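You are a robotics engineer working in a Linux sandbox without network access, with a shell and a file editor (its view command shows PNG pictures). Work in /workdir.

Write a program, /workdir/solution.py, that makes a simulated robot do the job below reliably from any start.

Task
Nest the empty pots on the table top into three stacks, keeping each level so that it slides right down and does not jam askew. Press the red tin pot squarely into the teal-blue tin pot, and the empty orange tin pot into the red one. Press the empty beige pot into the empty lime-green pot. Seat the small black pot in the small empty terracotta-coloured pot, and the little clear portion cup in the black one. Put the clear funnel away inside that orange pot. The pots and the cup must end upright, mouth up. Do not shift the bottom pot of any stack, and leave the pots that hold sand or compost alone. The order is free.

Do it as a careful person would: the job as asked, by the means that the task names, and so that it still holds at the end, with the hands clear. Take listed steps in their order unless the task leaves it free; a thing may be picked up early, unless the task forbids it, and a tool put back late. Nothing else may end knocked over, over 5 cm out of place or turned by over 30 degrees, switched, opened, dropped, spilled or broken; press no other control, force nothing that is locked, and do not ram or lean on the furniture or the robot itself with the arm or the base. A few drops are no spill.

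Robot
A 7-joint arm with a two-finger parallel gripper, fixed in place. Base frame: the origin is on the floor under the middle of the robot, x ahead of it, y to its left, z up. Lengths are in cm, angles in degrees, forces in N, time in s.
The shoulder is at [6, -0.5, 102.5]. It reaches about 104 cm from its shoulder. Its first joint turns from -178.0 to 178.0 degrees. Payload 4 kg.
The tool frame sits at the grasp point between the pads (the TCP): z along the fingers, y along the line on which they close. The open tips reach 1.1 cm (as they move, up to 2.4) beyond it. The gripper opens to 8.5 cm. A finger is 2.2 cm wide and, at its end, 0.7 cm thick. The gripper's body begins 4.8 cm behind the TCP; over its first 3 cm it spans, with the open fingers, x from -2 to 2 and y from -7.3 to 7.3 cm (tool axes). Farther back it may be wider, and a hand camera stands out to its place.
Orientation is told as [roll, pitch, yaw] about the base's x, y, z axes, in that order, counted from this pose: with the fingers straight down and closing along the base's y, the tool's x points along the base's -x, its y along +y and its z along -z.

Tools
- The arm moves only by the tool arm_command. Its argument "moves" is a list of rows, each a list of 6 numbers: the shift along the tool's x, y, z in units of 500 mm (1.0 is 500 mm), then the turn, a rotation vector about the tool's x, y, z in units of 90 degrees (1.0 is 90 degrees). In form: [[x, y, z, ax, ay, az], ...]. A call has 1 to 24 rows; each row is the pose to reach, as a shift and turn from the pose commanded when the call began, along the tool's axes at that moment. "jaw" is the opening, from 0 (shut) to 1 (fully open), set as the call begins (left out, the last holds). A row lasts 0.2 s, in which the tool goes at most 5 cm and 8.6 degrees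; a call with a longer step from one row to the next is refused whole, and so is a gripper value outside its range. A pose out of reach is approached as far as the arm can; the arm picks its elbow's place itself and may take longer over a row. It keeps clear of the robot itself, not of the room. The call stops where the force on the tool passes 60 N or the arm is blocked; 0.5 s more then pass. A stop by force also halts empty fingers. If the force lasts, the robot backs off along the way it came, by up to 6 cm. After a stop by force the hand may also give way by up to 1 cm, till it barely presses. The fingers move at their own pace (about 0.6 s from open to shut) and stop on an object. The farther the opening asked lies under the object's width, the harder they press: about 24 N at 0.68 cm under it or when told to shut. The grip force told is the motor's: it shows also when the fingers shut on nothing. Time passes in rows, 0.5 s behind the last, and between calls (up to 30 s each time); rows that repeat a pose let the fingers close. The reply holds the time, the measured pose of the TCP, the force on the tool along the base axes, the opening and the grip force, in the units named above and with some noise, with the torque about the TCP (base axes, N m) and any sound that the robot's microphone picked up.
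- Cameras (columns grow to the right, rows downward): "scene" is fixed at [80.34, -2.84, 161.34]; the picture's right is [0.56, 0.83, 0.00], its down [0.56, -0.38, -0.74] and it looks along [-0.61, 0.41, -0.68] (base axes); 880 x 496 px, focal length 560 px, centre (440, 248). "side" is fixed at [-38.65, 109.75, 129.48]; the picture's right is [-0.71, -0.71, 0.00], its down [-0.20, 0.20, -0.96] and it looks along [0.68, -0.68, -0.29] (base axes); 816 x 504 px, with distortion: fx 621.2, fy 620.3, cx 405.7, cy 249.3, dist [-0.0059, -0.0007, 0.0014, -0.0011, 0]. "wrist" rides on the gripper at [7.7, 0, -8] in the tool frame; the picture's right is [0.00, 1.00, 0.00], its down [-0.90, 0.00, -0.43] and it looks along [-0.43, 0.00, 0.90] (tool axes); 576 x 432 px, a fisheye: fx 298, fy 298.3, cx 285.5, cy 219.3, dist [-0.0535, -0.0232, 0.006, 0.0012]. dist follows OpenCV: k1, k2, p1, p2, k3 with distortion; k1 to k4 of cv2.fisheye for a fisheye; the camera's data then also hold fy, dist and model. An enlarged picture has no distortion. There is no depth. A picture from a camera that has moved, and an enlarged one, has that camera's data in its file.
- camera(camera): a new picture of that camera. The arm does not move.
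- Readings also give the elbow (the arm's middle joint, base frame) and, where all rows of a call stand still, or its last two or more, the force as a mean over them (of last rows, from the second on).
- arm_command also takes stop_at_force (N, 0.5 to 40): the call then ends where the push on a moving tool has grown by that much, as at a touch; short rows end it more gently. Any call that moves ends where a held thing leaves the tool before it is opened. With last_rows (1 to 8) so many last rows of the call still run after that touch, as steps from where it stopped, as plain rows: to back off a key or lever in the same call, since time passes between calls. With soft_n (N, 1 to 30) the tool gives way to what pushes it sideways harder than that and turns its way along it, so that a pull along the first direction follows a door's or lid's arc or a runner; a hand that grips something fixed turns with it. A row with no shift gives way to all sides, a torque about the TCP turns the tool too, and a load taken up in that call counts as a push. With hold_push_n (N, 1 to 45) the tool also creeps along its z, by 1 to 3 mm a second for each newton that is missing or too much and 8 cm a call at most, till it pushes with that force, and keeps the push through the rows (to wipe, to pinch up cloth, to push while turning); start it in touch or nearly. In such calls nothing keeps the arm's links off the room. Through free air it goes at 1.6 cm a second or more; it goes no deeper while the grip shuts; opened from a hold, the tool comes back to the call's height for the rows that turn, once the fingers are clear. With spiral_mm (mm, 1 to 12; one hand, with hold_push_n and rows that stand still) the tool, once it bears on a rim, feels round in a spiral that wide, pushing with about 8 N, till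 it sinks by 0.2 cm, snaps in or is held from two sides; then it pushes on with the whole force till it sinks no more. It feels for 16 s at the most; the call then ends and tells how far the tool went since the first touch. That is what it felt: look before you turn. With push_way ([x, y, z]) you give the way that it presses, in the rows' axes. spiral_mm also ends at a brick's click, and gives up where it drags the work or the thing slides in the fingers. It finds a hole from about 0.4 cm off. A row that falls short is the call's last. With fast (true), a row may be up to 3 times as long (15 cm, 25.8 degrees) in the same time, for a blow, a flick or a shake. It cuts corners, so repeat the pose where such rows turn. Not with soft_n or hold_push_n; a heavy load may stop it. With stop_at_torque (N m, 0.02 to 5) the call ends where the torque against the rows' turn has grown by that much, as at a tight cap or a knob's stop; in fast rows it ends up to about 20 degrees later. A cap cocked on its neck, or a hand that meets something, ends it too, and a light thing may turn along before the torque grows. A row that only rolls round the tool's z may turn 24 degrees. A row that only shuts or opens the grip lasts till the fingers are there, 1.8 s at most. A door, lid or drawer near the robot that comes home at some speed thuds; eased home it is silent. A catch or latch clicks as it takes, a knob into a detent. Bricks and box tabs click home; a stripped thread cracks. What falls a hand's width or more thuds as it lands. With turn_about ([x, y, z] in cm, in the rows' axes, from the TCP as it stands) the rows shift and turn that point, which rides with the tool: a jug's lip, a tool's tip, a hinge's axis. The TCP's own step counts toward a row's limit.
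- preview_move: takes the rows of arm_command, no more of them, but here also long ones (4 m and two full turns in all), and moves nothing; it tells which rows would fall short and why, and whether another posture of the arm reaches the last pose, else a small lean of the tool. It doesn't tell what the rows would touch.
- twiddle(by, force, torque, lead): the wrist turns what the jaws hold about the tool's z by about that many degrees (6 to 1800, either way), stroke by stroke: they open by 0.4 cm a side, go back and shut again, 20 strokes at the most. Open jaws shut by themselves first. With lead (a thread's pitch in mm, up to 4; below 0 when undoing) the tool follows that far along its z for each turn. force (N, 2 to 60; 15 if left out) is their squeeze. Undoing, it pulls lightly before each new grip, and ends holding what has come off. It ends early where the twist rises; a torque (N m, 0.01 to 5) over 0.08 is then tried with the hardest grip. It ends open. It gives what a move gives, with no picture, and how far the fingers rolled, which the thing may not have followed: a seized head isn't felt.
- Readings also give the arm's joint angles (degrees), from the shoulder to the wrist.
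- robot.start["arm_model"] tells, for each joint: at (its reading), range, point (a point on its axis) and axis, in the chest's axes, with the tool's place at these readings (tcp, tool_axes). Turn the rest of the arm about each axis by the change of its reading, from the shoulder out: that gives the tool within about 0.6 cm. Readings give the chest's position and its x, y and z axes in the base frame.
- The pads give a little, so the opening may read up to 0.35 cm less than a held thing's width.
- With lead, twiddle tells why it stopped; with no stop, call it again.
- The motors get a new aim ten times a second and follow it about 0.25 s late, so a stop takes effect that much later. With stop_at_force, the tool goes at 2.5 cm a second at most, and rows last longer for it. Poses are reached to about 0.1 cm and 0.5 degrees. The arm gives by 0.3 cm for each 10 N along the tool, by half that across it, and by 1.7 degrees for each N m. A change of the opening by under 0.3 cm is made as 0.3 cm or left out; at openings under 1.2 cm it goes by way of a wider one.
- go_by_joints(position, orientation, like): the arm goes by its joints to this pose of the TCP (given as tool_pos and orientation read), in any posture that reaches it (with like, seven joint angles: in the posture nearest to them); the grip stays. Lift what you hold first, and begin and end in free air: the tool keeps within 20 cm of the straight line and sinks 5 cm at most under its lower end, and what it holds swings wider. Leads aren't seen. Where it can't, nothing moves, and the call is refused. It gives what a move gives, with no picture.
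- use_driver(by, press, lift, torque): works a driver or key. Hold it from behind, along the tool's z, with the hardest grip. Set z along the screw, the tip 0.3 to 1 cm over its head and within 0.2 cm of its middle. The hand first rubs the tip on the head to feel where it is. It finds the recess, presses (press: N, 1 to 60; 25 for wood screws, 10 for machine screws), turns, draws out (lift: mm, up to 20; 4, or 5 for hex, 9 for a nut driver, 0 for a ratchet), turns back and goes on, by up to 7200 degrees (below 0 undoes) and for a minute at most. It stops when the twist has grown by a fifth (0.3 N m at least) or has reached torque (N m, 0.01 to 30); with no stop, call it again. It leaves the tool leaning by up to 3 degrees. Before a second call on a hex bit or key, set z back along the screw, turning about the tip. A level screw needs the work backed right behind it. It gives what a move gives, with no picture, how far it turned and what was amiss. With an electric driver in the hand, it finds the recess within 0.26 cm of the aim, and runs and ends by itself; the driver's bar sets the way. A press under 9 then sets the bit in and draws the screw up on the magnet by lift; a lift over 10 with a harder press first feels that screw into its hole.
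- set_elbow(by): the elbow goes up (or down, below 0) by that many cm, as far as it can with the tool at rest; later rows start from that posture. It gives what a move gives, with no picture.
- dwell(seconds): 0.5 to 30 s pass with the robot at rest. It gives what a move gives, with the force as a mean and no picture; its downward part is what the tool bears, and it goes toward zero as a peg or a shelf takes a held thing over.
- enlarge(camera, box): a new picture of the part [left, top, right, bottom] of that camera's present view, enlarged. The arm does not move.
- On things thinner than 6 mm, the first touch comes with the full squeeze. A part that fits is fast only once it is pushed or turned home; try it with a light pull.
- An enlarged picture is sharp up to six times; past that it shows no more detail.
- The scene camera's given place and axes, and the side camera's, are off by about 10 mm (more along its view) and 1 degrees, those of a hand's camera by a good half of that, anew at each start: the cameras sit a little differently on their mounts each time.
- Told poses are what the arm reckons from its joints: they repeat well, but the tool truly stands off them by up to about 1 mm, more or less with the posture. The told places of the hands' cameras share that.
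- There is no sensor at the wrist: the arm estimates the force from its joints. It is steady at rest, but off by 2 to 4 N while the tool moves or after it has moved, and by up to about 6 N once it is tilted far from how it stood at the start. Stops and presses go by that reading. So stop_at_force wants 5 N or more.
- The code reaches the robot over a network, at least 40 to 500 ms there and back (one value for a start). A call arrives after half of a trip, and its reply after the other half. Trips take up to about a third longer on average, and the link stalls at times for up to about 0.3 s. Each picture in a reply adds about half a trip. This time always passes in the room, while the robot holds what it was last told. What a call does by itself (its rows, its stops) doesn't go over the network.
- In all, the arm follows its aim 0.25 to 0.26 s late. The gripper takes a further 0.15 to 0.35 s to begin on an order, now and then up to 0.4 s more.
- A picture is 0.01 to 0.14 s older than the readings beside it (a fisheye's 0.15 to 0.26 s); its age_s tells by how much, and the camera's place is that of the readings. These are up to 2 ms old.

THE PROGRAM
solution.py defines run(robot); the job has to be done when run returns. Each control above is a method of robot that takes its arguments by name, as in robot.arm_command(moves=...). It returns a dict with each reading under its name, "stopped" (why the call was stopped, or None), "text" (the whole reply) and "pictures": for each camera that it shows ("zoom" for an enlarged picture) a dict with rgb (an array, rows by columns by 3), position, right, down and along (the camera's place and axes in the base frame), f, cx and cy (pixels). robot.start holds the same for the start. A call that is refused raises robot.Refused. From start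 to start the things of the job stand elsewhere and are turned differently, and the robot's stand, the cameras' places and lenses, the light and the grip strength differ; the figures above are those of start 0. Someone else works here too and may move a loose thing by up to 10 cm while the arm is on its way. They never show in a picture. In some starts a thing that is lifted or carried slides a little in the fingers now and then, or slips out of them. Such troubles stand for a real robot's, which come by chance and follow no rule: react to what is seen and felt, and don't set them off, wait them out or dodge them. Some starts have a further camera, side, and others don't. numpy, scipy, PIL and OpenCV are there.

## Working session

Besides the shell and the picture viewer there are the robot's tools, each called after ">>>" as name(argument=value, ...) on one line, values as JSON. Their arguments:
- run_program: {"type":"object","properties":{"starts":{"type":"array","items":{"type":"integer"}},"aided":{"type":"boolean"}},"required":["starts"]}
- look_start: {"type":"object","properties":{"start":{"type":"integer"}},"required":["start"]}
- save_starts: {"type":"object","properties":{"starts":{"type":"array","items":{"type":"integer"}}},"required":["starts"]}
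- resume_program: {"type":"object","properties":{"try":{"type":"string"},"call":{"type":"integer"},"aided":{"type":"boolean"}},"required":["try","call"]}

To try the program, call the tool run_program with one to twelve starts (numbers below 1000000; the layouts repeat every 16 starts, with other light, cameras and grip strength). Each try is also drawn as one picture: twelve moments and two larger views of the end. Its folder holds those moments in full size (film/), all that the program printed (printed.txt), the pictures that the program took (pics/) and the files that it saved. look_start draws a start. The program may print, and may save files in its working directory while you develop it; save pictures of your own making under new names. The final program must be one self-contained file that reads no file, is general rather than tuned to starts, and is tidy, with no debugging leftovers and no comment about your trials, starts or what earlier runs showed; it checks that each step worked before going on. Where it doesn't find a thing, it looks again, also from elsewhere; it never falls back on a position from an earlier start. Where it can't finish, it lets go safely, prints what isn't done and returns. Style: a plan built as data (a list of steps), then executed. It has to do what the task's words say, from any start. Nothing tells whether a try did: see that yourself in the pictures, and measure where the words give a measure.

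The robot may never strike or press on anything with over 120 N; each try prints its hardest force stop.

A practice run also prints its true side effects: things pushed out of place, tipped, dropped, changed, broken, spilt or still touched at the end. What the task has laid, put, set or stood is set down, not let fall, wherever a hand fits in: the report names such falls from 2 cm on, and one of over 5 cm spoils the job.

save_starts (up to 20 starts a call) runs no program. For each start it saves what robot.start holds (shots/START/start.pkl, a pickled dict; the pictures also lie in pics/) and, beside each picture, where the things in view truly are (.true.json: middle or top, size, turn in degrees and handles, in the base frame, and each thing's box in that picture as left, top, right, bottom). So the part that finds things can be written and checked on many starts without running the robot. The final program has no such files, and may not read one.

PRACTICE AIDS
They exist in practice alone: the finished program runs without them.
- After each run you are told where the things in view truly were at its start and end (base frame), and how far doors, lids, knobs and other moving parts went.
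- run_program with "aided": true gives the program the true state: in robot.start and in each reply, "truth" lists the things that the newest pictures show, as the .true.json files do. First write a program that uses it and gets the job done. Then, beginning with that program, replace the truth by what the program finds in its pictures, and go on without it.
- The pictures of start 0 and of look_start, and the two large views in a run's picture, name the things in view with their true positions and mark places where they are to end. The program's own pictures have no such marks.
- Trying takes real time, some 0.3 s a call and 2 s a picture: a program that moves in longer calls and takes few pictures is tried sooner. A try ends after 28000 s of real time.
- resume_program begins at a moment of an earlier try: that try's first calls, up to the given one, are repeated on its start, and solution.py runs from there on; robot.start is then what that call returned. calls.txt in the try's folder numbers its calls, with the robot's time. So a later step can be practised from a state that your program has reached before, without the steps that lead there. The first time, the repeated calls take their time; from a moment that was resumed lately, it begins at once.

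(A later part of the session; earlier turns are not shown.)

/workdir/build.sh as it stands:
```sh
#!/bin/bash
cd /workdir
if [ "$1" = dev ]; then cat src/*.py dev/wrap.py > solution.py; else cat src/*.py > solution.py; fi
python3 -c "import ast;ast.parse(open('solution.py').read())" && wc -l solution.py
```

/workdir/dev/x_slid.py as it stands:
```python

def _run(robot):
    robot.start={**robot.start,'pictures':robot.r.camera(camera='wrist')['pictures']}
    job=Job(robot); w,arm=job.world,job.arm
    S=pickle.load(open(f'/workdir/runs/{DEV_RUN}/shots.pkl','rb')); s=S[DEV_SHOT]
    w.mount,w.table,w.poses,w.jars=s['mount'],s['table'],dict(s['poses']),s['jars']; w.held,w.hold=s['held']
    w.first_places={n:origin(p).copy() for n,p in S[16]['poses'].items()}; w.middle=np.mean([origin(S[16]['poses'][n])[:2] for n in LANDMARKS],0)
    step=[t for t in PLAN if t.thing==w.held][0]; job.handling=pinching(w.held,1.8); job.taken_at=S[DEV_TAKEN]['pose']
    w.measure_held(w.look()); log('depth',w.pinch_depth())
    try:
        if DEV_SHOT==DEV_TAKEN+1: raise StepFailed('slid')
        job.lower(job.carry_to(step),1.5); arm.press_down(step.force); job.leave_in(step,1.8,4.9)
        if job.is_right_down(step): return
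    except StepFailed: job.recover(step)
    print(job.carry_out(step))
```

```bash
cd /workdir && cat src/40_world.py
```

```text
# ------------------------------------------------------- what stands where

POTS = [name for name in SHAPES if name != "cup"]
LANDMARKS = ("teal", "red", "lime")
# Each view of the survey: the camera's place and its target, as (distance, azimuth from the
# pots' side of the robot), and the turn of the picture.
SURVEY = (((45, -28), (45, -24), -80), ((61, -30), (61, -24), -35), ((48, -6), (62, -6), -80),
          ((66, -4), (66, -4), 0), ((51, 0), (41, 0), 0), ((48, 8), (62, 8), 80),
          ((45, 28), (45, 24), 80), ((61, 30), (61, 24), 35), ((64, 16), (66, 16), 0))
SURVEY_HEIGHT = 45.0
REACH = 88.0            # from the shoulder; the hand cannot work at things farther out
STRAY = 13.0            # how far from its last place a thing is sought first


def enough_support(name):
    return {"cup": 0.22, "funnel": 0.16}.get(name, 0.3)


class World:
    """The table, the terrariums and the things of the job, as the wrist camera finds them.

    A pot's pose is that of its mouth's middle.  The funnel's z runs from its mouth to its spout.
    """

    def __init__(self, robot, arm):
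        self.robot, self.arm = robot, arm
        self.camera = inv(arm.pose) @ View(robot.start["pictures"]["wrist"]).told
        self.mount = np.eye(4)      # how the camera truly sits, against what is told
        self.table = self.middle = None
        self.overview = []
        self.jars = []
        self.poses = {}
        self.first_places = {}      # where each thing was first found
        self.sweeps = 0
        self.lost = set()           # things that may not be where they were last seen
        self.held = self.hold = None    # the thing in the hand, and its pose in the tool frame

    # ---- the model

    def resting(self, name, xy):
        """The pose of a thing that stands on the table here."""
        return make_pose((xy[0], xy[1], self.table + (SHAPES[name].height if name in SHAPES else 0)))

    def lying_funnel(self, yaw):
        """The pose of the funnel on its side, with its cone over the base's origin."""
        axis = heading(yaw) * cos(FUNNEL_REST) - UP * sin(FUNNEL_REST)
        return along_axis((self.table + 2.37) * UP - 1.6 * axis, axis)

    def toppled_pot(self, name, yaw, lean):
        """The pose of a pot that rests on the edge of its foot, with its middle over the base's origin."""
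        shape, axis = SHAPES[name], heading(yaw) * sin(lean) + UP * cos(lean)
        middle = self.table + shape.height / 2 * cos(lean) + shape.foot * sin(lean)
        return along_axis(middle * UP + shape.height / 2 * axis, axis)

    def toppled_pots(self, name):
        """Such poses for all the ways in which it may lie, or lean on something."""
        return [self.toppled_pot(name, yaw, lean) for yaw in range(0, 360, 12) for lean in (82, 64, 46)]

    def centre(self, name):
        """The point to look at: an upright pot's mouth, or else the middle of the body."""
        pose = self.poses[name]
        return transform(pose, UP * (-SHAPES[name].height / 2 * is_toppled(pose) if name in SHAPES else 2.5))

    def held_pose(self):
        return self.arm.pose @ self.hold

    def held_points(self):
        """Points on the surface of the thing in the hand."""
        return transform(self.held_pose(), body_spheres(self.held)[:, :3])

    def is_raised(self, name, pose):
        return not is_toppled(pose) and pose[2, 3] > self.resting(name, (0, 0))[2, 3] + 1

    def stack(self, name):
        """This thing and all that is nested with it."""
        return [other for other in self.poses if other == name or
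                (other != self.held and level_distance(self.centre(other), self.centre(name)) < 2.5)]

    def update(self, name, pose):
        """Note where a thing is; a stack moves as a whole."""
        if self.is_raised(name, pose) and level_distance(origin(pose), origin(self.poses[name])) > 1.5:
            for member in self.stack(name):
                self.poses[member][:2, 3] = pose[:2, 3]
        self.poses[name] = pose
        self.first_places.setdefault(name, self.centre(name))
        self.lost.discard(name)

    def cylinders(self, skip=()):
        found = [(x, y, radius, self.table + height) for x, y in self.jars for radius, height in JAR_PROFILE]
        for name, pose in self.poses.items():
            if name in skip or name == self.held:
                continue
            if name == "funnel":
                parts = [(*self.centre(name)[:2], 4.0, pose[2, 3] + max(3.0, FUNNEL_LENGTH * pose[2, 2]))]
            elif is_toppled(pose):
                parts = [(x, y, 1.5, z + size) for x, y, z, size in placed(pose, body_spheres(name))]
            else:
                parts = [(*pose[:2, 3], SHAPES[name].radius, pose[2, 3])]
            found += [(x, y, radius + 10 * (name in self.lost), top) for x, y, radius, top in parts]
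        return found

    def room(self):
        """The room for travelling, with what the hand holds."""
        load = placed(self.hold, body_spheres(self.held)) if self.held else None
        return Room(self.cylinders(), self.table + CLUTTER_HEIGHT, self.arm.opening, load)

    def workroom(self, opening, *names):
        """The room for the bare hand while it works at these things."""
        skip = [member for name in names for member in self.stack(name)]
        return Room(self.cylinders(skip), self.table, opening)

    # ---- taking pictures

    def look(self):
        self.arm.rest()
        view = View(self.robot.camera(camera="wrist")["pictures"]["wrist"])
        view.pose = view.told @ self.mount
        for hull in hand_hulls(self.arm.opening):
            view.hide(transform(self.arm.pose, hull))
        return view

    def sight(self, eye, target, spin):
        """The tool's pose with the camera at eye, the target above the fingers and its top toward spin."""
        along = unit(target - eye)
        right = unit(np.cross(along, heading(spin)))
        along = rotation(right, -8) @ along
        return make_pose(eye, np.stack([right, np.cross(along, right), along], 1)) @ inv(self.camera)

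    def look_from(self, poses, scores, room):
        """A view from the best of these poses that the arm gets to; None if there is none."""
        scores = scores + room.comfort(poses)
        for best in np.argsort(-scores)[:4]:
            if scores[best] > -math.inf:
                with contextlib.suppress(StepFailed):
                    self.arm.travel(poses[best], room)
                    return self.look()
        return None

    def look_down(self, eye, target, spin, room):
        """A view from high up, turned as near to spin as the arm allows; None if there is none."""
        parts = np.linspace(0, 1, 6)
        poses = np.array([self.sight(eye, target, azimuth(eye - SHOULDER) + spin * part) for part in parts])
        return self.look_from(poses, 5 * parts, room)

    def look_at(self, target, earlier=(), slant=0):
        """A close, free view of a point, about this far off the vertical and unlike the earlier ones."""
        screens = Room([c for c in self.cylinders(skip=self.lost) if level_distance(c, target) > 2.5], 0, 0)
        around = target + 2.5 * heading(np.arange(0, 360, 60))
        ways = [UP] + [UP * cos(off) + heading(side) * sin(off)
                       for off in (18, 36, 48) for side in range(0, 360, 30)]
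        poses, costs = [], []
        for way, distance in itertools.product(ways, (24, 31, 39)):
            eye = target + distance * way
            hidden = (screens.distance(np.linspace(around, [eye] * 6, 20)[1:], 0).min(0) < 0).mean()
            alike = sum(max(0, 20 + slant - angle_between(way, view.eye - target)) for view in earlier)
            cost = distance / 6 + abs(angle_between(way, UP) - slant) / 12 + alike / 8 + 15 * hidden
            for spin in range(0, 360, 30):
                poses.append(self.sight(eye, target, spin))
                costs.append(cost)
        poses = np.array(poses)
        view = self.look_from(poses, -abs(twist(self.arm.pose, poses)) / 150 - costs, self.room())
        if view is None:
            raise StepFailed("there is no place to look from")
        return view

    # ---- the first survey

    def survey(self):
        """Find the table, the pots and the terrariums, and calibrate the camera."""
        self.find_table()
        self.sweep()
        self.table = self.level(self.overview, self.middle, self.table + np.arange(-3, 3.1))[1]
        for name in POTS:
            for pose in self.candidates(name, self.overview, self.resting(name, self.middle), 55, 1):
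                self.poses[name] = pose
        self.calibrate(self.overview)
        self.find_jars()
        close = []
        for name in ("red", "orange", "teal"):
            for _ in range(2 * (name in self.poses)):
                with contextlib.suppress(StepFailed):
                    close.append(self.look_at(origin(self.poses[name]), close, slant=36))
        self.calibrate(self.overview + close)
        self.first_places = {name: self.centre(name) for name in self.poses}
        self.find_jars()

    def level(self, views, middle, tables):
        """Of these heights for the table, the one at which the bright pots show best."""
        chart = Chart(middle, 45, 0.45)
        results = []
        for table in tables:
            maps = [chart.rings(views, name, SHAPES[name].radius, table + SHAPES[name].height, 0.4)
                    for name in LANDMARKS]
            scores = [scores.max() for scores in maps]
            places = [chart.xy.reshape(-1, 2)[scores.argmax()] for scores in maps]
            results.append((sorted(scores)[1], table, np.average(places, 0, np.add(scores, 1e-6) ** 4),
                            sum(scores)))
        return max(results, key=lambda result: result[3])[:3]

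    def find_table(self):
        """Look round at the height of the start until the bright pots are in view."""
        start = origin(self.arm.pose)
        room = Room([], start[2] - 4, FULL_OPENING)
        views = []
        self.arm.unfold()
        for turn in (0, -40, 40, -80, 80):
            angle = azimuth(start - SHOULDER) + turn
            target = around_robot(52, angle, start[2] - 25)
            views += filter(None, [self.look_down(around_robot(54, angle, start[2] + 14), target, 0, room)])
            if len(views) > 1:
                score, self.table, self.middle = self.level(views, target, start[2] - np.arange(24, 46, 1.5))
                if score > 0.35:
                    return
        raise StepFailed("the pots are not to be seen")

    def sweep(self):
        """Renew the overview of the table from above the terrariums, each time from other places."""
        side = azimuth(self.middle - SHOULDER[:2]) + (0, 4, -4)[self.sweeps % 3]
        self.sweeps += 1
        floor = self.table + (CLUTTER_HEIGHT if self.jars else JAR_PROFILE[-1][1] + 2)
        room = Room(self.cylinders(), floor, self.arm.opening)
        views = [self.look_down(around_robot(eye[0], side + eye[1], self.table + SURVEY_HEIGHT),
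                                around_robot(target[0], side + target[1], self.table + 3), spin, room)
                 for eye, target, spin in SURVEY]
        self.overview = [view for view in views if view]
        if not self.overview:
            raise StepFailed("there is no place to look from")

    def calibrate(self, views):
        """Fit the camera's mount, the table's height and the pots' places to the rims seen."""
        names = list(self.poses)
        sightings = [(view, name) for view in views for name in names
                     if Trace(view, name, self.poses[name], 0.1).visible.mean() > 0.5
                     and angle_between(view.eye - origin(self.poses[name]), UP) < 45]
        mount = functools.lru_cache(1)(lambda *change: self.mount @ nudged(np.eye(4), np.array(change)))

        def model(values, view, name):
            shift = values[7:].reshape(-1, 2)[names.index(name)]
            return view.told @ mount(*values[:6]), moved(self.poses[name], (*shift, values[6]))

        spreads = np.array([0.5, 0.5, 1.0] + [0.6] * 3 + [2.0] + [1.0, 1.0] * len(names))
        values = fit_outlines(sightings, model, spreads, (1.6, 1.0, 0.6, 0.35, 0.25))
        self.poses = {name: model(values, views[0], name)[1] for name in names}
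        self.mount, self.table = mount(*values[:6]), self.table + values[6]
        for view in views:
            view.pose = view.told @ self.mount

    def find_jars(self):
        chart = Chart(self.middle, 66, 0.3)
        scores = chart.rings(self.overview, "terrarium", 11.15, self.table + 7, 0.35)
        self.jars = [chart.xy[cell] for cell in chart.peaks(scores, 18, 0.12, 6)]

    # ---- finding a thing

    def is_free(self, name, xy):
        """For each of these places: whether it is within reach and not taken by another thing."""
        free = norm(xy - SHOULDER[:2], axis=-1) < REACH
        for x, y, radius, _ in self.cylinders(skip={name} | self.lost):
            free &= norm(xy - (x, y), axis=-1) > radius + 1
        return free

    def candidates(self, name, views, near, half, count=3):
        """The thing's likeliest poses in a square about this pose, the best first."""
        chart = Chart(origin(near), half, 0.3)
        raised = self.is_raised(name, near)

        def likeliest(ways, scores):
            scores = scores * (raised or self.is_free(name, chart.xy))
            return [moved(ways[scores[:, row, column].argmax()], (*chart.xy[row, column], 0))
                    for row, column in chart.peaks(scores.max(0), 4, 0.1, count)]

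        if name == "funnel":
            ways = [self.lying_funnel(yaw) for yaw in range(0, 360, 10)]
            yield from likeliest(ways, chart.funnels(views, ways, self.table))
            # Standing on its mouth, it shows only by its whole outline.
            tiles = Chart(origin(near), 5.2 * round(half / 5.2 - 0.5), 5.2).xy.reshape(-1, 2)
            fits = [best_shift(views, name, self.resting(name, xy), 2.6, 0.4) for xy in tiles]
            fits.sort(key=lambda fit: -fit[0])
            yield from [pose for _, pose in fits if self.is_free(name, origin(pose)[:2])][:count]
            return
        level = (near if raised else self.resting(name, (0, 0)))[2, 3]
        rings = chart.rings(views, name, SHAPES[name].radius - 0.1, level)
        yield from likeliest([make_pose(level * UP)], rings[None])
        if name in POTS and name in self.lost and len(views) > 1 and not raised:
            ways = self.toppled_pots(name)
            yield from likeliest(ways, chart.toppled_pots(views, name, ways, self.table))

    def fit_toppled(self, name, views, near):
        """The fit of a toppled pot hereabouts, whichever way it points; it needs extra support."""
        middle = -SHAPES[name].height / 2 * UP
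        pose = best_fit(best_shift(views, name, moved(way, transform(near, middle) * (1, 1, 0)), 2.8, 0.7)
                        for way in self.toppled_pots(name))[1]

        def model(values, view=views[0], _=name):
            way = self.toppled_pot(name, azimuth(pose[:3, 2]) + values[2], tilt(pose) + values[3])
            return view.pose, moved(way, (*(transform(pose, middle)[:2] + values[:2]), 0))

        sightings = [(view, name) for view in views]
        fitted = model(fit_outlines(sightings, model, np.array([0.5, 0.5, 8, 5]), REACHES))[1]
        return support(views, name, fitted)[0] - 0.1, fitted

    def match(self, name, views, pose, half=1.0):
        """The thing's best pose near this one, at the same height, as (support, pose)."""
        if is_toppled(pose) and name in POTS and len(views) > 1:
            return self.fit_toppled(name, views, pose)
        pose = best_shift(views, name, pose, half, 0.2)[1]
        if is_toppled(pose):
            return refined(views, name, pose, (0.5, 0.5, 0, 0, 0, 8), 0.5)
        fit = refined(views, name, pose, (0.5, 0.5, 0, 0, 0, 0), 0.3)
        if name == "funnel" and len(views) > 1:     # it may stand askew on a stick
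            askew = refined(views, name, pose, (0.5, 0.5, 0.2, 4, 4, 0), 0.8)
            return best_fit([fit, (askew[0] - 0.05, askew[1])])
        return fit

    def search(self, name, views, near):
        """The same for a thing that may have strayed."""
        fits = [self.match(name, views, near)]
        if fits[0][0] < 1.4 * enough_support(name) and (name in POTS or len(views) > 1):
            fits += [self.match(name, views, pose) for pose in self.candidates(name, views, near, STRAY)]
        return best_fit(fits)

    def track(self, name, views):
        """Update a thing's pose if the views show it at or near its last place."""
        score, pose = self.search(name, views, self.poses[name])
        if score >= enough_support(name):
            self.update(name, pose)
        return score >= enough_support(name)

    def inspect(self, name):
        """Look at the thing's last place from several sides until it is found there or nearby."""
        views = []
        slant, count = (45, 4) if name == "funnel" else (0, 3)    # from straight above the table glares
        with contextlib.suppress(StepFailed):
            for _ in range(count):
                views.append(self.look_at(self.centre(name), views, slant))
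                if (name in POTS or len(views) > 1) and self.track(name, views):
                    return True
        return False

    def seek(self, name):
        """Inspect the places that the overview suggests for a thing."""
        known = dict(self.poses)
        for pose in self.candidates(name, self.overview, self.resting(name, self.middle), 55):
            self.poses[name] = pose
            if self.inspect(name):
                return True
        self.poses = known
        return False

    def locate(self, name):
        """Find a thing afresh: near its last place, else anywhere."""
        if self.inspect(name) if name in self.poses else self.seek(name):
            return
        self.sweep()
        if not self.seek(name):
            raise StepFailed(f"the {NAMES[name]} is not to be seen")

    def place(self, name):
        """The thing's pose; it is looked for first if that is in doubt."""
        if name in self.lost or name not in self.poses:
            self.locate(name)
        return self.poses[name].copy()

    def measure_held(self, view):
        """Update how the pot lies in the hand; it may have slid, swung or sagged about the tips."""
        changes = np.array(list(itertools.product(np.arange(-0.3, 2.1, 0.1), np.arange(-8, 8.1),
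                                                  np.arange(-0.3, 0.31, 0.1))))
        slid = np.array([moved(leaning(swing), (side, 0, slide)) for slide, swing, side in changes])
        tips = make_pose(tip_reach(0.5) * UP)
        fits = []
        for sag in range(-20, 21, 5):
            holds = tips @ make_pose(0, rotation((1, 0, 0), sag)) @ inv(tips) @ slid @ self.hold
            scores = support([view], self.held, self.arm.pose @ holds) - np.abs(changes) @ (0.02, 0.008, 0.1)
            fits.append((scores.max() - 0.05 * (sag != 0), holds[scores.argmax()]))
        score, hold = best_fit(fits)
        if score >= enough_support(self.held):
            self.hold = hold

    def pinch_depth(self):
        """How far the finger tips reach under the rim of the pot in the hand."""
        return -transform(inv(self.hold), tip_reach(0.5) * UP)[2]

    def fit_nested(self, name, views, seat):
        """The fit of a pot that may stand over its seat and askew; none if it is on the table."""
        near = self.search(name, views, seat)[1]
        near = best_fit(best_shift(views, name, moved(near, rise * UP), 0.75, 0.25)
                        for rise in np.arange(-0.6, 3, 0.3))[1]
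        score, pose = best_fit(refined(views, name, near, (0.4, 0.4, 0.5, 3, 3, 0), r) for r in (0.3, 0.8))
        beside = self.search(name, views, self.resting(name, origin(seat)))[0]
        return score * (score > beside), pose

    def find_within(self, name, target, seat):
        """Look into the target; tells whether the thing is there, and notes its pose."""
        if name in POTS:
            views = [self.look_at(origin(seat), slant=36)]
            views.append(self.look_at(origin(seat), views, slant=36))
            score, pose = self.fit_nested(name, views, seat)
        elif name == "cup":
            score, pose = self.match(name, [self.look_at(self.centre(target))], seat, 1.6)
        else:       # the funnel shows pale against the pot's bottom, however it lies
            view = self.look_at(self.centre(target))
            bottom = np.vstack([origin(seat) + r * heading(np.arange(0, 360, 10)) for r in (1, 2, 2.6, 3.2)])
            score, pose = sample(view.coloured(name), view.project(bottom)).mean(), seat
        found = score >= enough_support(name)
        if found:
            self.poses[name] = seat
            self.update(name, pose)
        else:
            self.lost.add(name)
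            if self.is_raised(name, self.poses[name]):
                self.poses[name] = self.resting(name, self.centre(name))
        return found

    def bare_table(self):
        """A chart, and for each of its cells how much bare table there is around it."""
        self.sweep()
        chart = Chart(self.middle, 45, 0.3)
        return chart, chart.free_space(self.overview, self.table)
```

>>> resume_program(try="058_start1005", call=101, aided=true)

```text
start 1005: the program ran to its end; ended at 316 s after 49 calls; force stops 0; side effects: none; picture: runs/059_start1005/film.png
truly, at the start (base frame, cm): tin plant pot middle [51.0, 34.8, 91.7], turned -25.0 degrees; tin plant pot middle [29.7, 29.7, 91.6], turned 135.0 degrees; tin plant pot middle [44.3, 13.8, 91.6], turned 66.0 degrees; fibre plant pot middle [49.9, 51.1, 90.3], turned 135.0 degrees; fibre plant pot middle [35.4, 45.3, 90.5], turned 135.0 degrees; spare nursery pot middle [64.1, 27.2, 88.1], turned -28.0 degrees; spare nursery pot middle [16.3, 65.3, 88.1], turned 54.0 degrees; portion cup middle [11.3, 58.0, 87.1], turned 135.0 degrees; funnel middle [24.4, 51.2, 86.6], turned 100.0 degrees; pebble middle [16.0, 41.7, 90.9], turned -57.0 degrees; terrarium middle [7.9, 41.9, 98.5], turned 135.0 degrees; pebble middle [6.9, 44.4, 91.0], turned -176.0 degrees; cork stopper middle [10.8, 24.4, 87.2], turned 135.0 degrees; cork stopper middle [21.3, 15.6, 87.2], turned -175.0 degrees; pebble middle [21.3, 50.1, 85.9], turned 173.0 degrees; planting stick middle [28.9, 15.6, 85.2], turned 99.0 degrees
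truly, at the end (base frame, cm): tin plant pot middle [29.4, 29.9, 95.4], turned -73.0 degrees; tin plant pot middle [29.4, 29.9, 91.6], turned 135.0 degrees; tin plant pot middle [29.4, 29.9, 97.9], turned 77.0 degrees; fibre plant pot middle [49.9, 51.1, 90.3], turned 135.0 degrees; fibre plant pot middle [35.4, 45.3, 90.5], turned 135.0 degrees; spare nursery pot middle [64.1, 27.2, 88.1], turned -28.0 degrees; spare nursery pot middle [16.3, 65.3, 88.1], turned 54.0 degrees; portion cup middle [11.3, 58.0, 87.1], turned 135.0 degrees; funnel middle [24.4, 51.2, 86.6], turned 100.0 degrees; pebble middle [16.0, 41.7, 90.9], turned -57.0 degrees; terrarium middle [7.9, 41.9, 98.5], turned 135.0 degrees; pebble middle [6.9, 44.4, 91.0], turned -176.0 degrees; cork stopper middle [21.3, 15.6, 87.2], turned -175.0 degrees; cork stopper middle [10.8, 24.4, 87.2], turned 135.0 degrees; planting stick middle [28.9, 15.6, 85.2], turned 99.0 degrees; pebble middle [21.3, 50.1, 85.9], turned 173.0 degrees
True
```

```bash
cd /workdir && cat runs/059*/log.txt | cut -c1-200 | head -80; cat runs/059*/printed.txt | head
```

```text
 229.9 #0    held 0.64 [0.0, 0.14, 2.43] 10.0 err [0.05, 0.12, 0.03] tilt 10.0/10
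depth 0.4
 229.9 #0     RECOVER <run_path>.StepFailed: slid
 239.6 #0      !! arm_command   [-0.5, -1.2, 2.5]
 240.9 #0      !! arm_command   [0.4, -1.2, 0.9]
 244.4 #0     == STEP press the orange pot into the red one
 254.6 #2      nested orange 2 0.14 shift [-0.32, 0.23, -1.49] err [-0.34, 0.36, 4.78] tilt 0.7/0
 254.6 #2     within orange False [0.03, -0.01] rise -3.87 off 21.76 err [0.05, 0.25, 0.2] tilt 0.0/0
 254.6 #2      locate orange
 260.9 #3       track orange 1 True [0.69] [44.34, 13.72, 98.4] err [0.04, 0.02, 0.2] tilt 0.0/0
 262.6 #3        pose to take it score 12.08 of 236 at [45.4, 19.71, 99.03] tilt 6.8
 266.7 #4        track orange 1 True [0.62] [44.29, 13.9, 98.4] err [-0.01, 0.2, 0.2] tilt 0.0/0
 271.8 #5       track orange 1 True [0.61] [44.3, 13.93, 98.4] err [-0.0, 0.23, 0.2] tilt 0.0/0
 274.1 #5      grasp z 99.07 F [0.0, -0.6, 2.0] w 0.31 37.3 
 277.4 #6      held 0.6 [-0.3, 0.0, 0.3] 0.0 err [0.02, 0.0, 0.02] tilt 0.1/1
 277.4 #6     take z 106.06 F [0.9, -0.1, -1.0] w 0.31 37.7 err [0.02, 0.0, 0.02] tilt 0.1/1
 277.4 #6      pose to put it in score 5.73 of 21 at [29.26, 36.01, 105.4] tilt 6.8
 283.9 #7       held 0.5 [0.0, 0.0, 0.1] 0.0 err [-0.01, -0.01, -0.07] tilt 0.2/1
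 283.9 #7       track red 1 True [0.6] [29.54, 29.99, 102.27] err [0.09, 0.19, 0.17] tilt 0.5/0
 285.7 #7     carry_to z 117.97 F [0.3, -1.3, -0.7] w 0.31 37.5 err [-0.01, -0.03, -0.04] tilt 0.2/1
 295.6 #7      !! arm_command   [0.4, -1.2, 1.3]
 295.6 #7     lower z 105.9 F [0.4, -1.2, 1.3] w 0.27 37.3 err [0.21, 0.17, 0.34] tilt 0.5/1
 298.2 #7     pressed z 105.75 F [1.4, 0.8, 17.2] w 0.31 37.2 err [0.18, 0.25, 0.27] tilt 0.6/1
 300.9 #7      opened z 105.78 F [0.8, -2.0, 2.1] w 1.79 0.1 err [0.18, 0.3, 0.22] tilt 0.6/1
 316.1 #9      nested orange 2 0.67 shift [-0.01, 0.04, 0.16] err [0.21, 0.07, 0.13] tilt 0.9/1
 316.1 #9     within orange True [0.67, 0.15] rise 2.36 off 0.04 err [0.21, 0.07, 0.13] tilt 0.9/1
 316.1 #9    ==> True cpu 9 MB 309
True
```

View /workdir/runs/059_start1005/film.png

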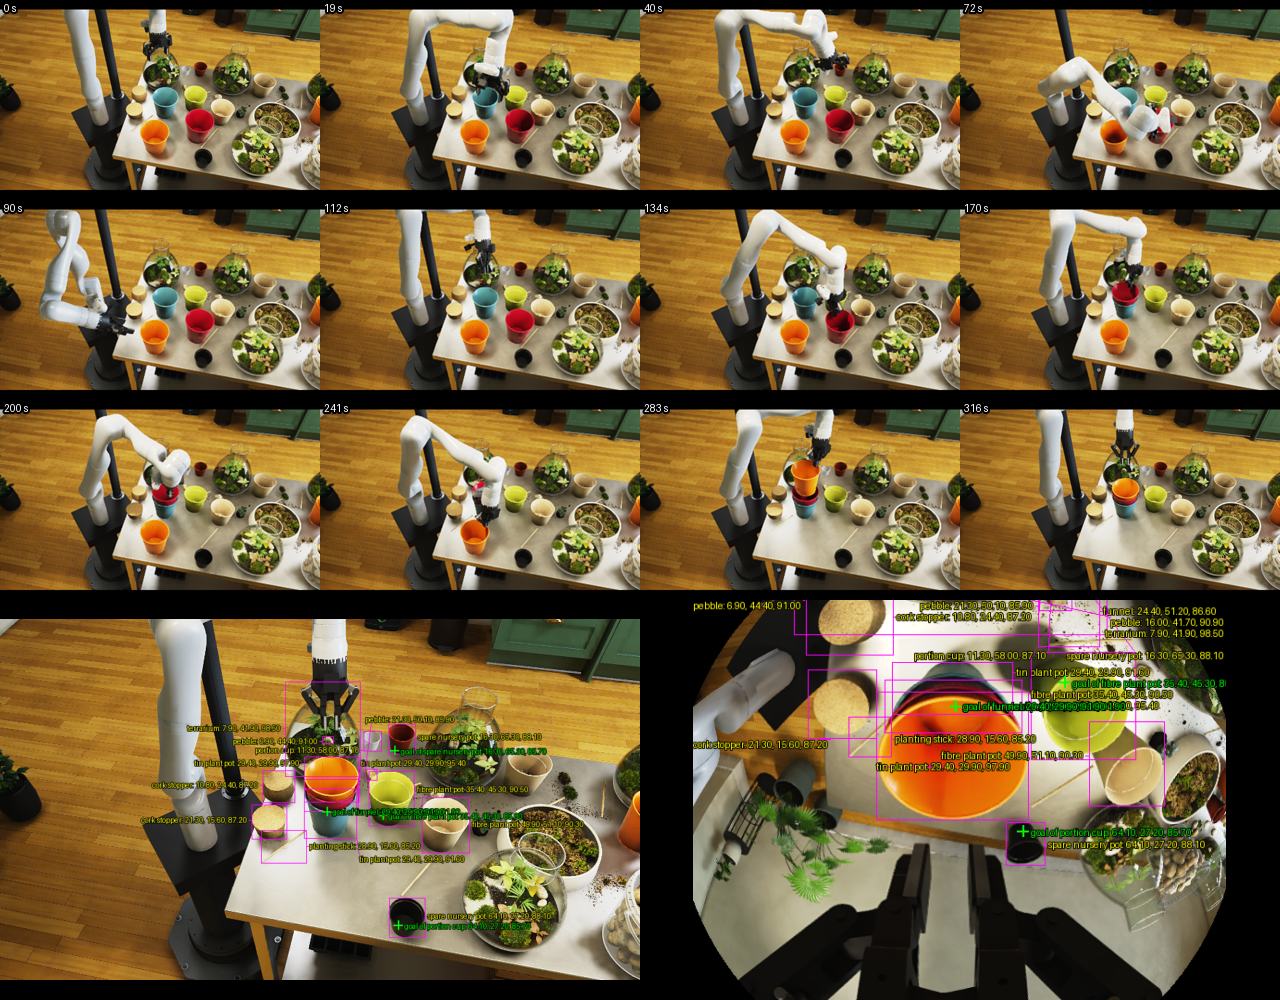

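```bash
cd /workdir && sed -i 's/0.05 \* (sag != 0)/0.07 * (sag != 0)/' src/40_world.py && ./build.sh dev && cat dev/x_slid.py >> solution.py && echo "DEV_RUN,DEV_SHOT,DEV_TAKEN='058_start1005',26,24" >> solution.py && tail -5 solution.py && sed -n 98,112p runs/058_start1005/calls.txt | cut -c1-160
```

```text
1848 solution.py
        job.lower(job.carry_to(step),1.5); arm.press_down(step.force); job.leave_in(step,1.8,4.9)
        if job.is_right_down(step): return
    except StepFailed: job.recover(step)
    print(job.carry_out(step))
DEV_RUN,DEV_SHOT,DEV_TAKEN='058_start1005',26,24
98 223.8 s dwell
99 223.9 s camera
100 226.1 s arm_command
101 228.4 s arm_command
102 229.5 s dwell
103 229.6 s camera
104 235.2 s arm_command
105 236.3 s dwell
106 236.5 s camera
107 237.9 s arm_command
108 239.1 s arm_command
109 240.3 s arm_command
110 242.0 s dwell
111 243.0 s arm_command
112 245.7 s arm_command
```

>>> resume_program(try="058_start1005", call=105, aided=true)

```text
start 1005: the program ran to its end; ended at 274 s after 20 calls; force stops 0; side effects: none; picture: runs/060_start1005/film.png
truly, at the start (base frame, cm): tin plant pot middle [51.0, 34.8, 91.7], turned -25.0 degrees; tin plant pot middle [29.7, 29.7, 91.6], turned 135.0 degrees; tin plant pot middle [44.3, 13.8, 91.6], turned 66.0 degrees; fibre plant pot middle [49.9, 51.1, 90.3], turned 135.0 degrees; fibre plant pot middle [35.4, 45.3, 90.5], turned 135.0 degrees; spare nursery pot middle [64.1, 27.2, 88.1], turned -28.0 degrees; spare nursery pot middle [16.3, 65.3, 88.1], turned 54.0 degrees; portion cup middle [11.3, 58.0, 87.1], turned 135.0 degrees; funnel middle [24.4, 51.2, 86.6], turned 100.0 degrees; pebble middle [16.0, 41.7, 90.9], turned -57.0 degrees; terrarium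 middle [7.9, 41.9, 98.5], turned 135.0 degrees; pebble middle [6.9, 44.4, 91.0], turned -176.0 degrees; cork stopper middle [10.8, 24.4, 87.2], turned 135.0 degrees; cork stopper middle [21.3, 15.6, 87.2], turned -175.0 degrees; pebble middle [21.3, 50.1, 85.9], turned 173.0 degrees; planting stick middle [28.9, 15.6, 85.2], turned 99.0 degrees
truly, at the end (base frame, cm): tin plant pot middle [29.1, 29.6, 95.4], turned -72.0 degrees; tin plant pot middle [29.1, 29.5, 91.6], turned 136.0 degrees; tin plant pot middle [29.1, 29.6, 97.8], turned 104.0 degrees; fibre plant pot middle [49.9, 51.1, 90.3], turned 135.0 degrees; fibre plant pot middle [35.4, 45.3, 90.5], turned 135.0 degrees; spare nursery pot middle [64.1, 27.2, 88.1], turned -28.0 degrees; spare nursery pot middle [16.3, 65.3, 88.1], turned 54.0 degrees; portion cup middle [11.3, 58.0, 87.1], turned 135.0 degrees; funnel middle [24.4, 51.2, 86.6], turned 100.0 degrees; planting stick middle [28.9, 15.6, 85.2], turned 99.0 degrees; cork stopper middle [21.3, 15.6, 87.2], turned -175.0 degrees; cork stopper middle [10.8, 24.4, 87.2], turned 135.0 degrees; planting stick middle [55.7, 39.2, 85.2], turned 105.0 degrees; terrarium middle [7.9, 41.9, 98.5], turned 135.0 degrees; pebble middle [21.3, 50.1, 85.9], turned 173.0 degrees; planting stick middle [30.3, 53.2, 85.2], turned 78.0 degrees
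```

```bash
cd /workdir && cat runs/060*/log.txt | cut -c1-180 | head -20; sed -n 150,190p src/20_arm.py; sed -n 215,420p src/30_vision.py
```

```text
 237.8 #0    held 0.58 [-0.02, 0.11, 2.23] 10.05 err [0.2, 0.26, 0.15] tilt 10.0/9
depth 0.6
 237.8 #0     pose to put it in score 5.54 of 8 at [25.31, 35.0, 106.2] tilt 16.83
 243.5 #1      held 0.53 [-0.12, 0.0, 0.1] 2.0 err [0.33, 0.49, 0.04] tilt 2.0/2
 243.5 #1      track red 1 True [0.56] [29.48, 29.98, 102.27] err [0.04, 0.18, 0.17] tilt 0.5/1
 245.2 #1    carry_to z 118.8 F [-0.1, -2.0, -0.3] w 0.55 40.1 err [0.27, 0.49, 0.08] tilt 0.1/4
 255.3 #1     !! arm_command   [0.9, 0.3, 1.9]
 255.3 #1    lower z 106.47 F [0.9, 0.3, 1.9] w 0.55 40.6 err [0.18, 0.34, 0.05] tilt 0.3/2
 257.9 #1    pressed z 106.32 F [-1.9, -0.2, 16.3] w 0.55 39.9 err [0.08, 0.38, -0.0] tilt 0.4/2
 260.6 #1     opened z 106.34 F [1.9, -0.4, 2.0] w 1.79 0.0 err [0.19, 0.5, 0.11] tilt 0.3/1
 273.4 #3     nested orange 2 0.65 shift [-0.25, -0.34, 0.1] err [0.24, 0.07, 0.17] tilt 1.1/1
 273.4 #3    within orange True [0.66, 0.15] rise 2.3 off 0.43 err [0.24, 0.07, 0.17] tilt 1.1/1
    def send(self, poses, **options):
        """One call through these poses; tells whether it was stopped on the way."""
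        steps = inv(self.pose) @ np.asarray(poses)
        turns = Rotation.from_matrix(steps[:, :3, :3]).as_rotvec() / (math.pi / 2)
        rows = np.hstack([steps[:, :3, 3] / 50, turns])
        try:
            self.reading = self.robot.arm_command(moves=rows.tolist(), **options)
        except self.robot.Refused as refusal:
            raise StepFailed(f"the move was refused: {refusal}") from refusal
        return bool(self.reading["stopped"])

    def rest(self, seconds=0.5):
        self.reading = self.robot.dwell(seconds=seconds)

    def unfold(self):
        """Go up and out by the joints, into the posture that the planning counts on."""
        angle = bearing(self.pose)
        with contextlib.suppress(self.robot.Refused):
            self.reading = self.robot.go_by_joints(
                position=around_robot(48, angle, self.pose[2, 3] + 4).tolist(),
                orientation=[0, 14, angle - math.copysign(180, angle)], like=[angle, 17, 0, 52, 0, 97, 0])

    def follow(self, legs, step=3.0, turn=6.0):
        """Go through free air along legs of (pose, spin) and come to rest at their end."""
        poses = [self.pose]
        for goal, spin in legs:
            poses += list(interpolate(poses[-1], goal, step, turn, spin))
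        done = 1
        while done < len(poses):
            chunk = poses[done:done + 22]
            done += len(chunk)
            self._arrive(chunk, step, turn)
        if pose_gap(self.pose, poses[-1])[0] > 0.12:
            self._arrive([poses[-1]], step, turn)

    def _arrive(self, poses, step, turn):
        goal = poses[-1]
        for _ in range(3):
            if self.send(list(poses) + [poses[-1]]):
                raise StepFailed("the move was stopped: " + self.reading["stopped"])
            distance, angle = pose_gap(self.pose, goal)
        return sample(image, (points[..., :2] - self.xy[0, 0]) / self.cell)

    def peaks(self, scores, apart, least, count):
        """The best cells as (row, column), this far apart."""
        scores, found = scores.copy(), []
        while len(found) < count and scores.max() > least:
            row, column = np.unravel_index(scores.argmax(), scores.shape)
            found.append((row, column))
            cv2.circle(scores, (int(column), int(row)), int(apart / self.cell), 0, -1)
        return found


# --------------------------------------------------------- fitting outlines

REACHES = (1.3, 0.8, 0.5, 0.3, 0.2)     # how far from an outline its edge is sought, round by round


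@dataclass
class Outline:
    """Points of a body that show as edges, in its own frame; a thin band has two edges."""
    points: np.ndarray
    outward: np.ndarray     # across the edge, square to the line of sight
    tangents: np.ndarray
    half_width: np.ndarray
    weights: np.ndarray     # of the outer and the inner edge

    def __add__(self, other):
        return Outline(*(np.concatenate([getattr(self, k), getattr(other, k)]) for k in vars(self)))

    def __getitem__(self, keep):
        return Outline(*(values[keep] for values in vars(self).values()))


def band_outline(eye, radius, height, width, weights, count=72):
    """A round bead of this width, given by the circle through its middle."""
    angles = np.arange(count) * 360 / count
    points, tangents = heading(angles) * radius + UP * height, heading(angles + 90)
    outward = unit(np.cross(points - eye, tangents)) * math.copysign(1, eye[2] - height)
    return Outline(points, outward, tangents, np.full(count, width / 2), np.ones((count, 2)) * weights)


def side_outline(eye, low, high, count):
    """The two sides of a cone between the circles low and high, each (height, radius)."""
    slope = (high[1] - low[1]) / (high[0] - low[0])
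    grazing = (low[1] + slope * (eye[2] - low[0])) / max(math.hypot(eye[0], eye[1]), 1e-6)
    count = count if abs(grazing) < 0.95 else 0
    turn = math.degrees(math.acos(np.clip(grazing, -1, 1)))
    out = heading(azimuth(eye) + np.repeat([turn, -turn], count))
    t = np.tile((np.arange(count) + 0.5) / max(count, 1), 2)[:, None]
    return Outline(out * (low[1] + t * (high[1] - low[1])) + UP * (low[0] + t * (high[0] - low[0])),
                   unit(out - slope * UP), unit(UP + slope * out), np.zeros(2 * count),
                   np.ones((2 * count, 2)) * (1, 0))


def outline(name, eye, toppled=False):
    """What a camera at this point of the body's frame sees of its edges."""
    if name == "funnel":
        mouth, shoulder, neck, tip = FUNNEL_PROFILE
        return (band_outline(eye, mouth[1] - 0.1, 0.1, 0.2, 0.5, 36)
                + side_outline(eye, shoulder, neck, 10) + side_outline(eye, neck, tip, 8)
                + band_outline(eye, tip[1], tip[0], 0.0, (1, 0), 6))
    shape = SHAPES[name]
    weights = (0.5, 0.5) if name == "cup" else (0.65, 0.35)
    rim = band_outline(eye, shape.radius - shape.rim / 2, 0.0, shape.rim, weights)
    if not toppled:
        return rim
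    foot = band_outline(eye, shape.foot, -shape.height, 0.0, (1, 0), 48)
    return (rim[(eye[2] > 0) | (rim.outward[:, 2] > 0)] + foot[foot.outward[:, 2] < 0]
            + side_outline(eye, (-shape.height, shape.foot), (-0.5, shape.wall + 0.1), 24))


def funnel_from_above(pose):
    """Points along the sides of the lying funnel as it shows from above, and their normals."""
    _, shoulder, neck, tip = FUNNEL_PROFILE
    eye = transform(inv(pose), origin(pose) + 400 * UP)
    line = side_outline(eye, shoulder, neck, 8) + side_outline(eye, neck, tip, 8)
    return transform(pose, line.points), unit(line.outward @ pose[:2, :3].T).astype(np.float32)


class Trace:
    """A body's outline in a view, for one pose or for many that lie near each other."""

    def __init__(self, view, name, poses, blur):
        poses = np.asarray(poses).reshape(-1, 4, 4)
        middle = poses[len(poses) // 2]
        self.view, self.name = view, name
        self.line = line = outline(name, transform(inv(middle), view.eye), is_toppled(middle))
        self.blur = max(0.7, round(2 * blur * view.pixels_per_cm(origin(middle))) / 2)
        self.uv = view.project(transform(poses, line.points))
        way, outward = ((view.project(transform(middle, line.points + 0.05 * direction))
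                         - self.uv[len(poses) // 2]) / 0.05 for direction in (line.tangents, line.outward))
        normals = unit(way)[:, ::-1] * [1, -1]
        scale = (normals * outward).sum(1, keepdims=True)
        self.normals, self.scale = normals * np.sign(scale), np.abs(scale) + 1e-6
        self.visible = sample(view.pale if name == "funnel" else view.clear, self.uv) > 0.99

    def _pixels(self, shift):
        return self.uv + self.normals * self.scale * shift

    def _response(self, shift, measure):
        """A measure of the edges under the outline, when this is moved outward by shift (cm)."""
        total = 0
        for sign, weights in zip((1, -1), self.line.weights.T):
            uv = self._pixels(shift + sign * self.line.half_width[:, None])
            if self.name == "funnel":
                weights = weights * self.view.yellows(uv, sign * self.normals, self.blur)
            total = total + weights * measure(*self.view.edges(uv, self.normals, self.blur))
        if self.name == "funnel":
            return total
        colour = self.view.coloured(self.name)
        if self.name == "beige":    # its rim is often lit white
            colour = np.maximum(colour, self.view.coloured("cup"))
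        return total * (0.3 + 0.7 * sample(colour, self._pixels(shift - 0.25)))

    def agreement(self):
        """For each pose: how many visible points lie on an edge with the right colour inside."""
        agree = self._response(0, lambda across, along: (across - along) / (across + along + 1.0))
        return (agree * self.visible).sum(1)

    def matches(self, reach):
        """The best edges within reach (cm): body points, pixels, normals (in cm) and weights."""
        shifts = np.linspace(-reach, reach, 25)
        strength = self._response(shifts[:, None, None],
                                  lambda across, along: np.sqrt(np.maximum(across - along, 0)))
        strength *= 1 - 0.3 * (shifts[:, None] / reach) ** 2
        best = np.clip(strength.argmax(0), 1, len(shifts) - 2)
        before, peak, after = (np.take_along_axis(strength, best[None] + k, 0)[0] for k in (-1, 0, 1))
        part = np.clip(0.5 * (after - before) / np.maximum(2 * peak - before - after, 1e-6), -1, 1)
        pixels = self._pixels((shifts[best] + part * (shifts[1] - shifts[0]))[:, None])[0]
        keep = self.visible[0] & (peak >= np.maximum(before, after))
        return (self.line.points[keep], pixels[keep], (self.normals / self.scale)[keep],
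                (peak / (peak + 1.5))[keep])


def support(views, name, poses, blur=0.05):
    """For each pose: the share of its visible outline that the views bear out."""
    traces = [Trace(view, name, poses, blur) for view in views]
    doubt = 50 if name == "funnel" else 8      # a few points may agree by chance
    return sum(t.agreement() for t in traces) / (sum(t.visible.sum(1) for t in traces) + doubt)


def best_shift(views, name, pose, half, step):
    """The best level shift of this pose on a grid, as (support, pose)."""
    steps = np.arange(-half, half + step / 2, step)
    poses = np.array([moved(pose, (x, y, 0)) for x in steps for y in steps])
    scores = support(views, name, poses, step / 3)
    return scores.max(), poses[scores.argmax()]


def best_fit(fits):
    return max(fits, key=lambda fit: fit[0])


def nudged(pose, change):
    """The pose after a shift (cm) along the base's axes and a turn (degrees) about its origin."""
    turn = Rotation.from_rotvec(change[3:], degrees=True).as_matrix()
    return make_pose(pose[:3, 3] + change[:3], turn @ pose[:3, :3])


def fit_outlines(sightings, model, spreads, reaches):
    """Fit parameters, expected within spreads of zero, to the edges of (view, name) sightings.

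    model(parameters, view, name) gives the camera's pose and the body's.
    """
    values = np.zeros(len(spreads))
    for reach in reaches:
        found = []
        for view, name in sightings:
            view.pose, pose = model(values, view, name)
            found.append((view, name, *Trace(view, name, pose, reach / 10).matches(reach)))

        def errors(guess):
            parts = [0.06 * guess / spreads]
            for view, name, points, pixels, normals, weights in found:
                camera, pose = model(guess, view, name)
                misses = view.project(transform(pose, points), camera) - pixels
                parts.append(weights * (misses * normals).sum(1))
            return np.concatenate(parts)

        values = least_squares(errors, values, loss="cauchy", f_scale=reach / 6, x_scale=spreads,
                               max_nfev=12).x
    return values


def refined(views, name, pose, freedom, reach):
    """The pose fitted to the views, as (support, pose); freedom is the spread of each nudge."""
    free = np.flatnonzero(freedom)

    def model(values, view=views[0], _=name):
        return view.pose, nudged(pose, values @ np.eye(6)[free])

    reaches = [r for r in REACHES if r <= reach]
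    values = fit_outlines([(view, name) for view in views], model, np.array(freedom)[free], reaches)
    fitted = model(values)[1]
    return support(views, name, fitted)[0], fitted
```

```bash
cd /workdir && ./build.sh && cp solution.py dev/candidate2.py && python3 -m pyflakes solution.py 2>&1 | head; grep -n "truth\|open(\|pickle\|log(" solution.py; md5sum solution.py
```

```text
1765 solution.py
python3.13: No module named pyflakes
cb82bca5f30aba2750cda792e2f7edda  solution.py
```

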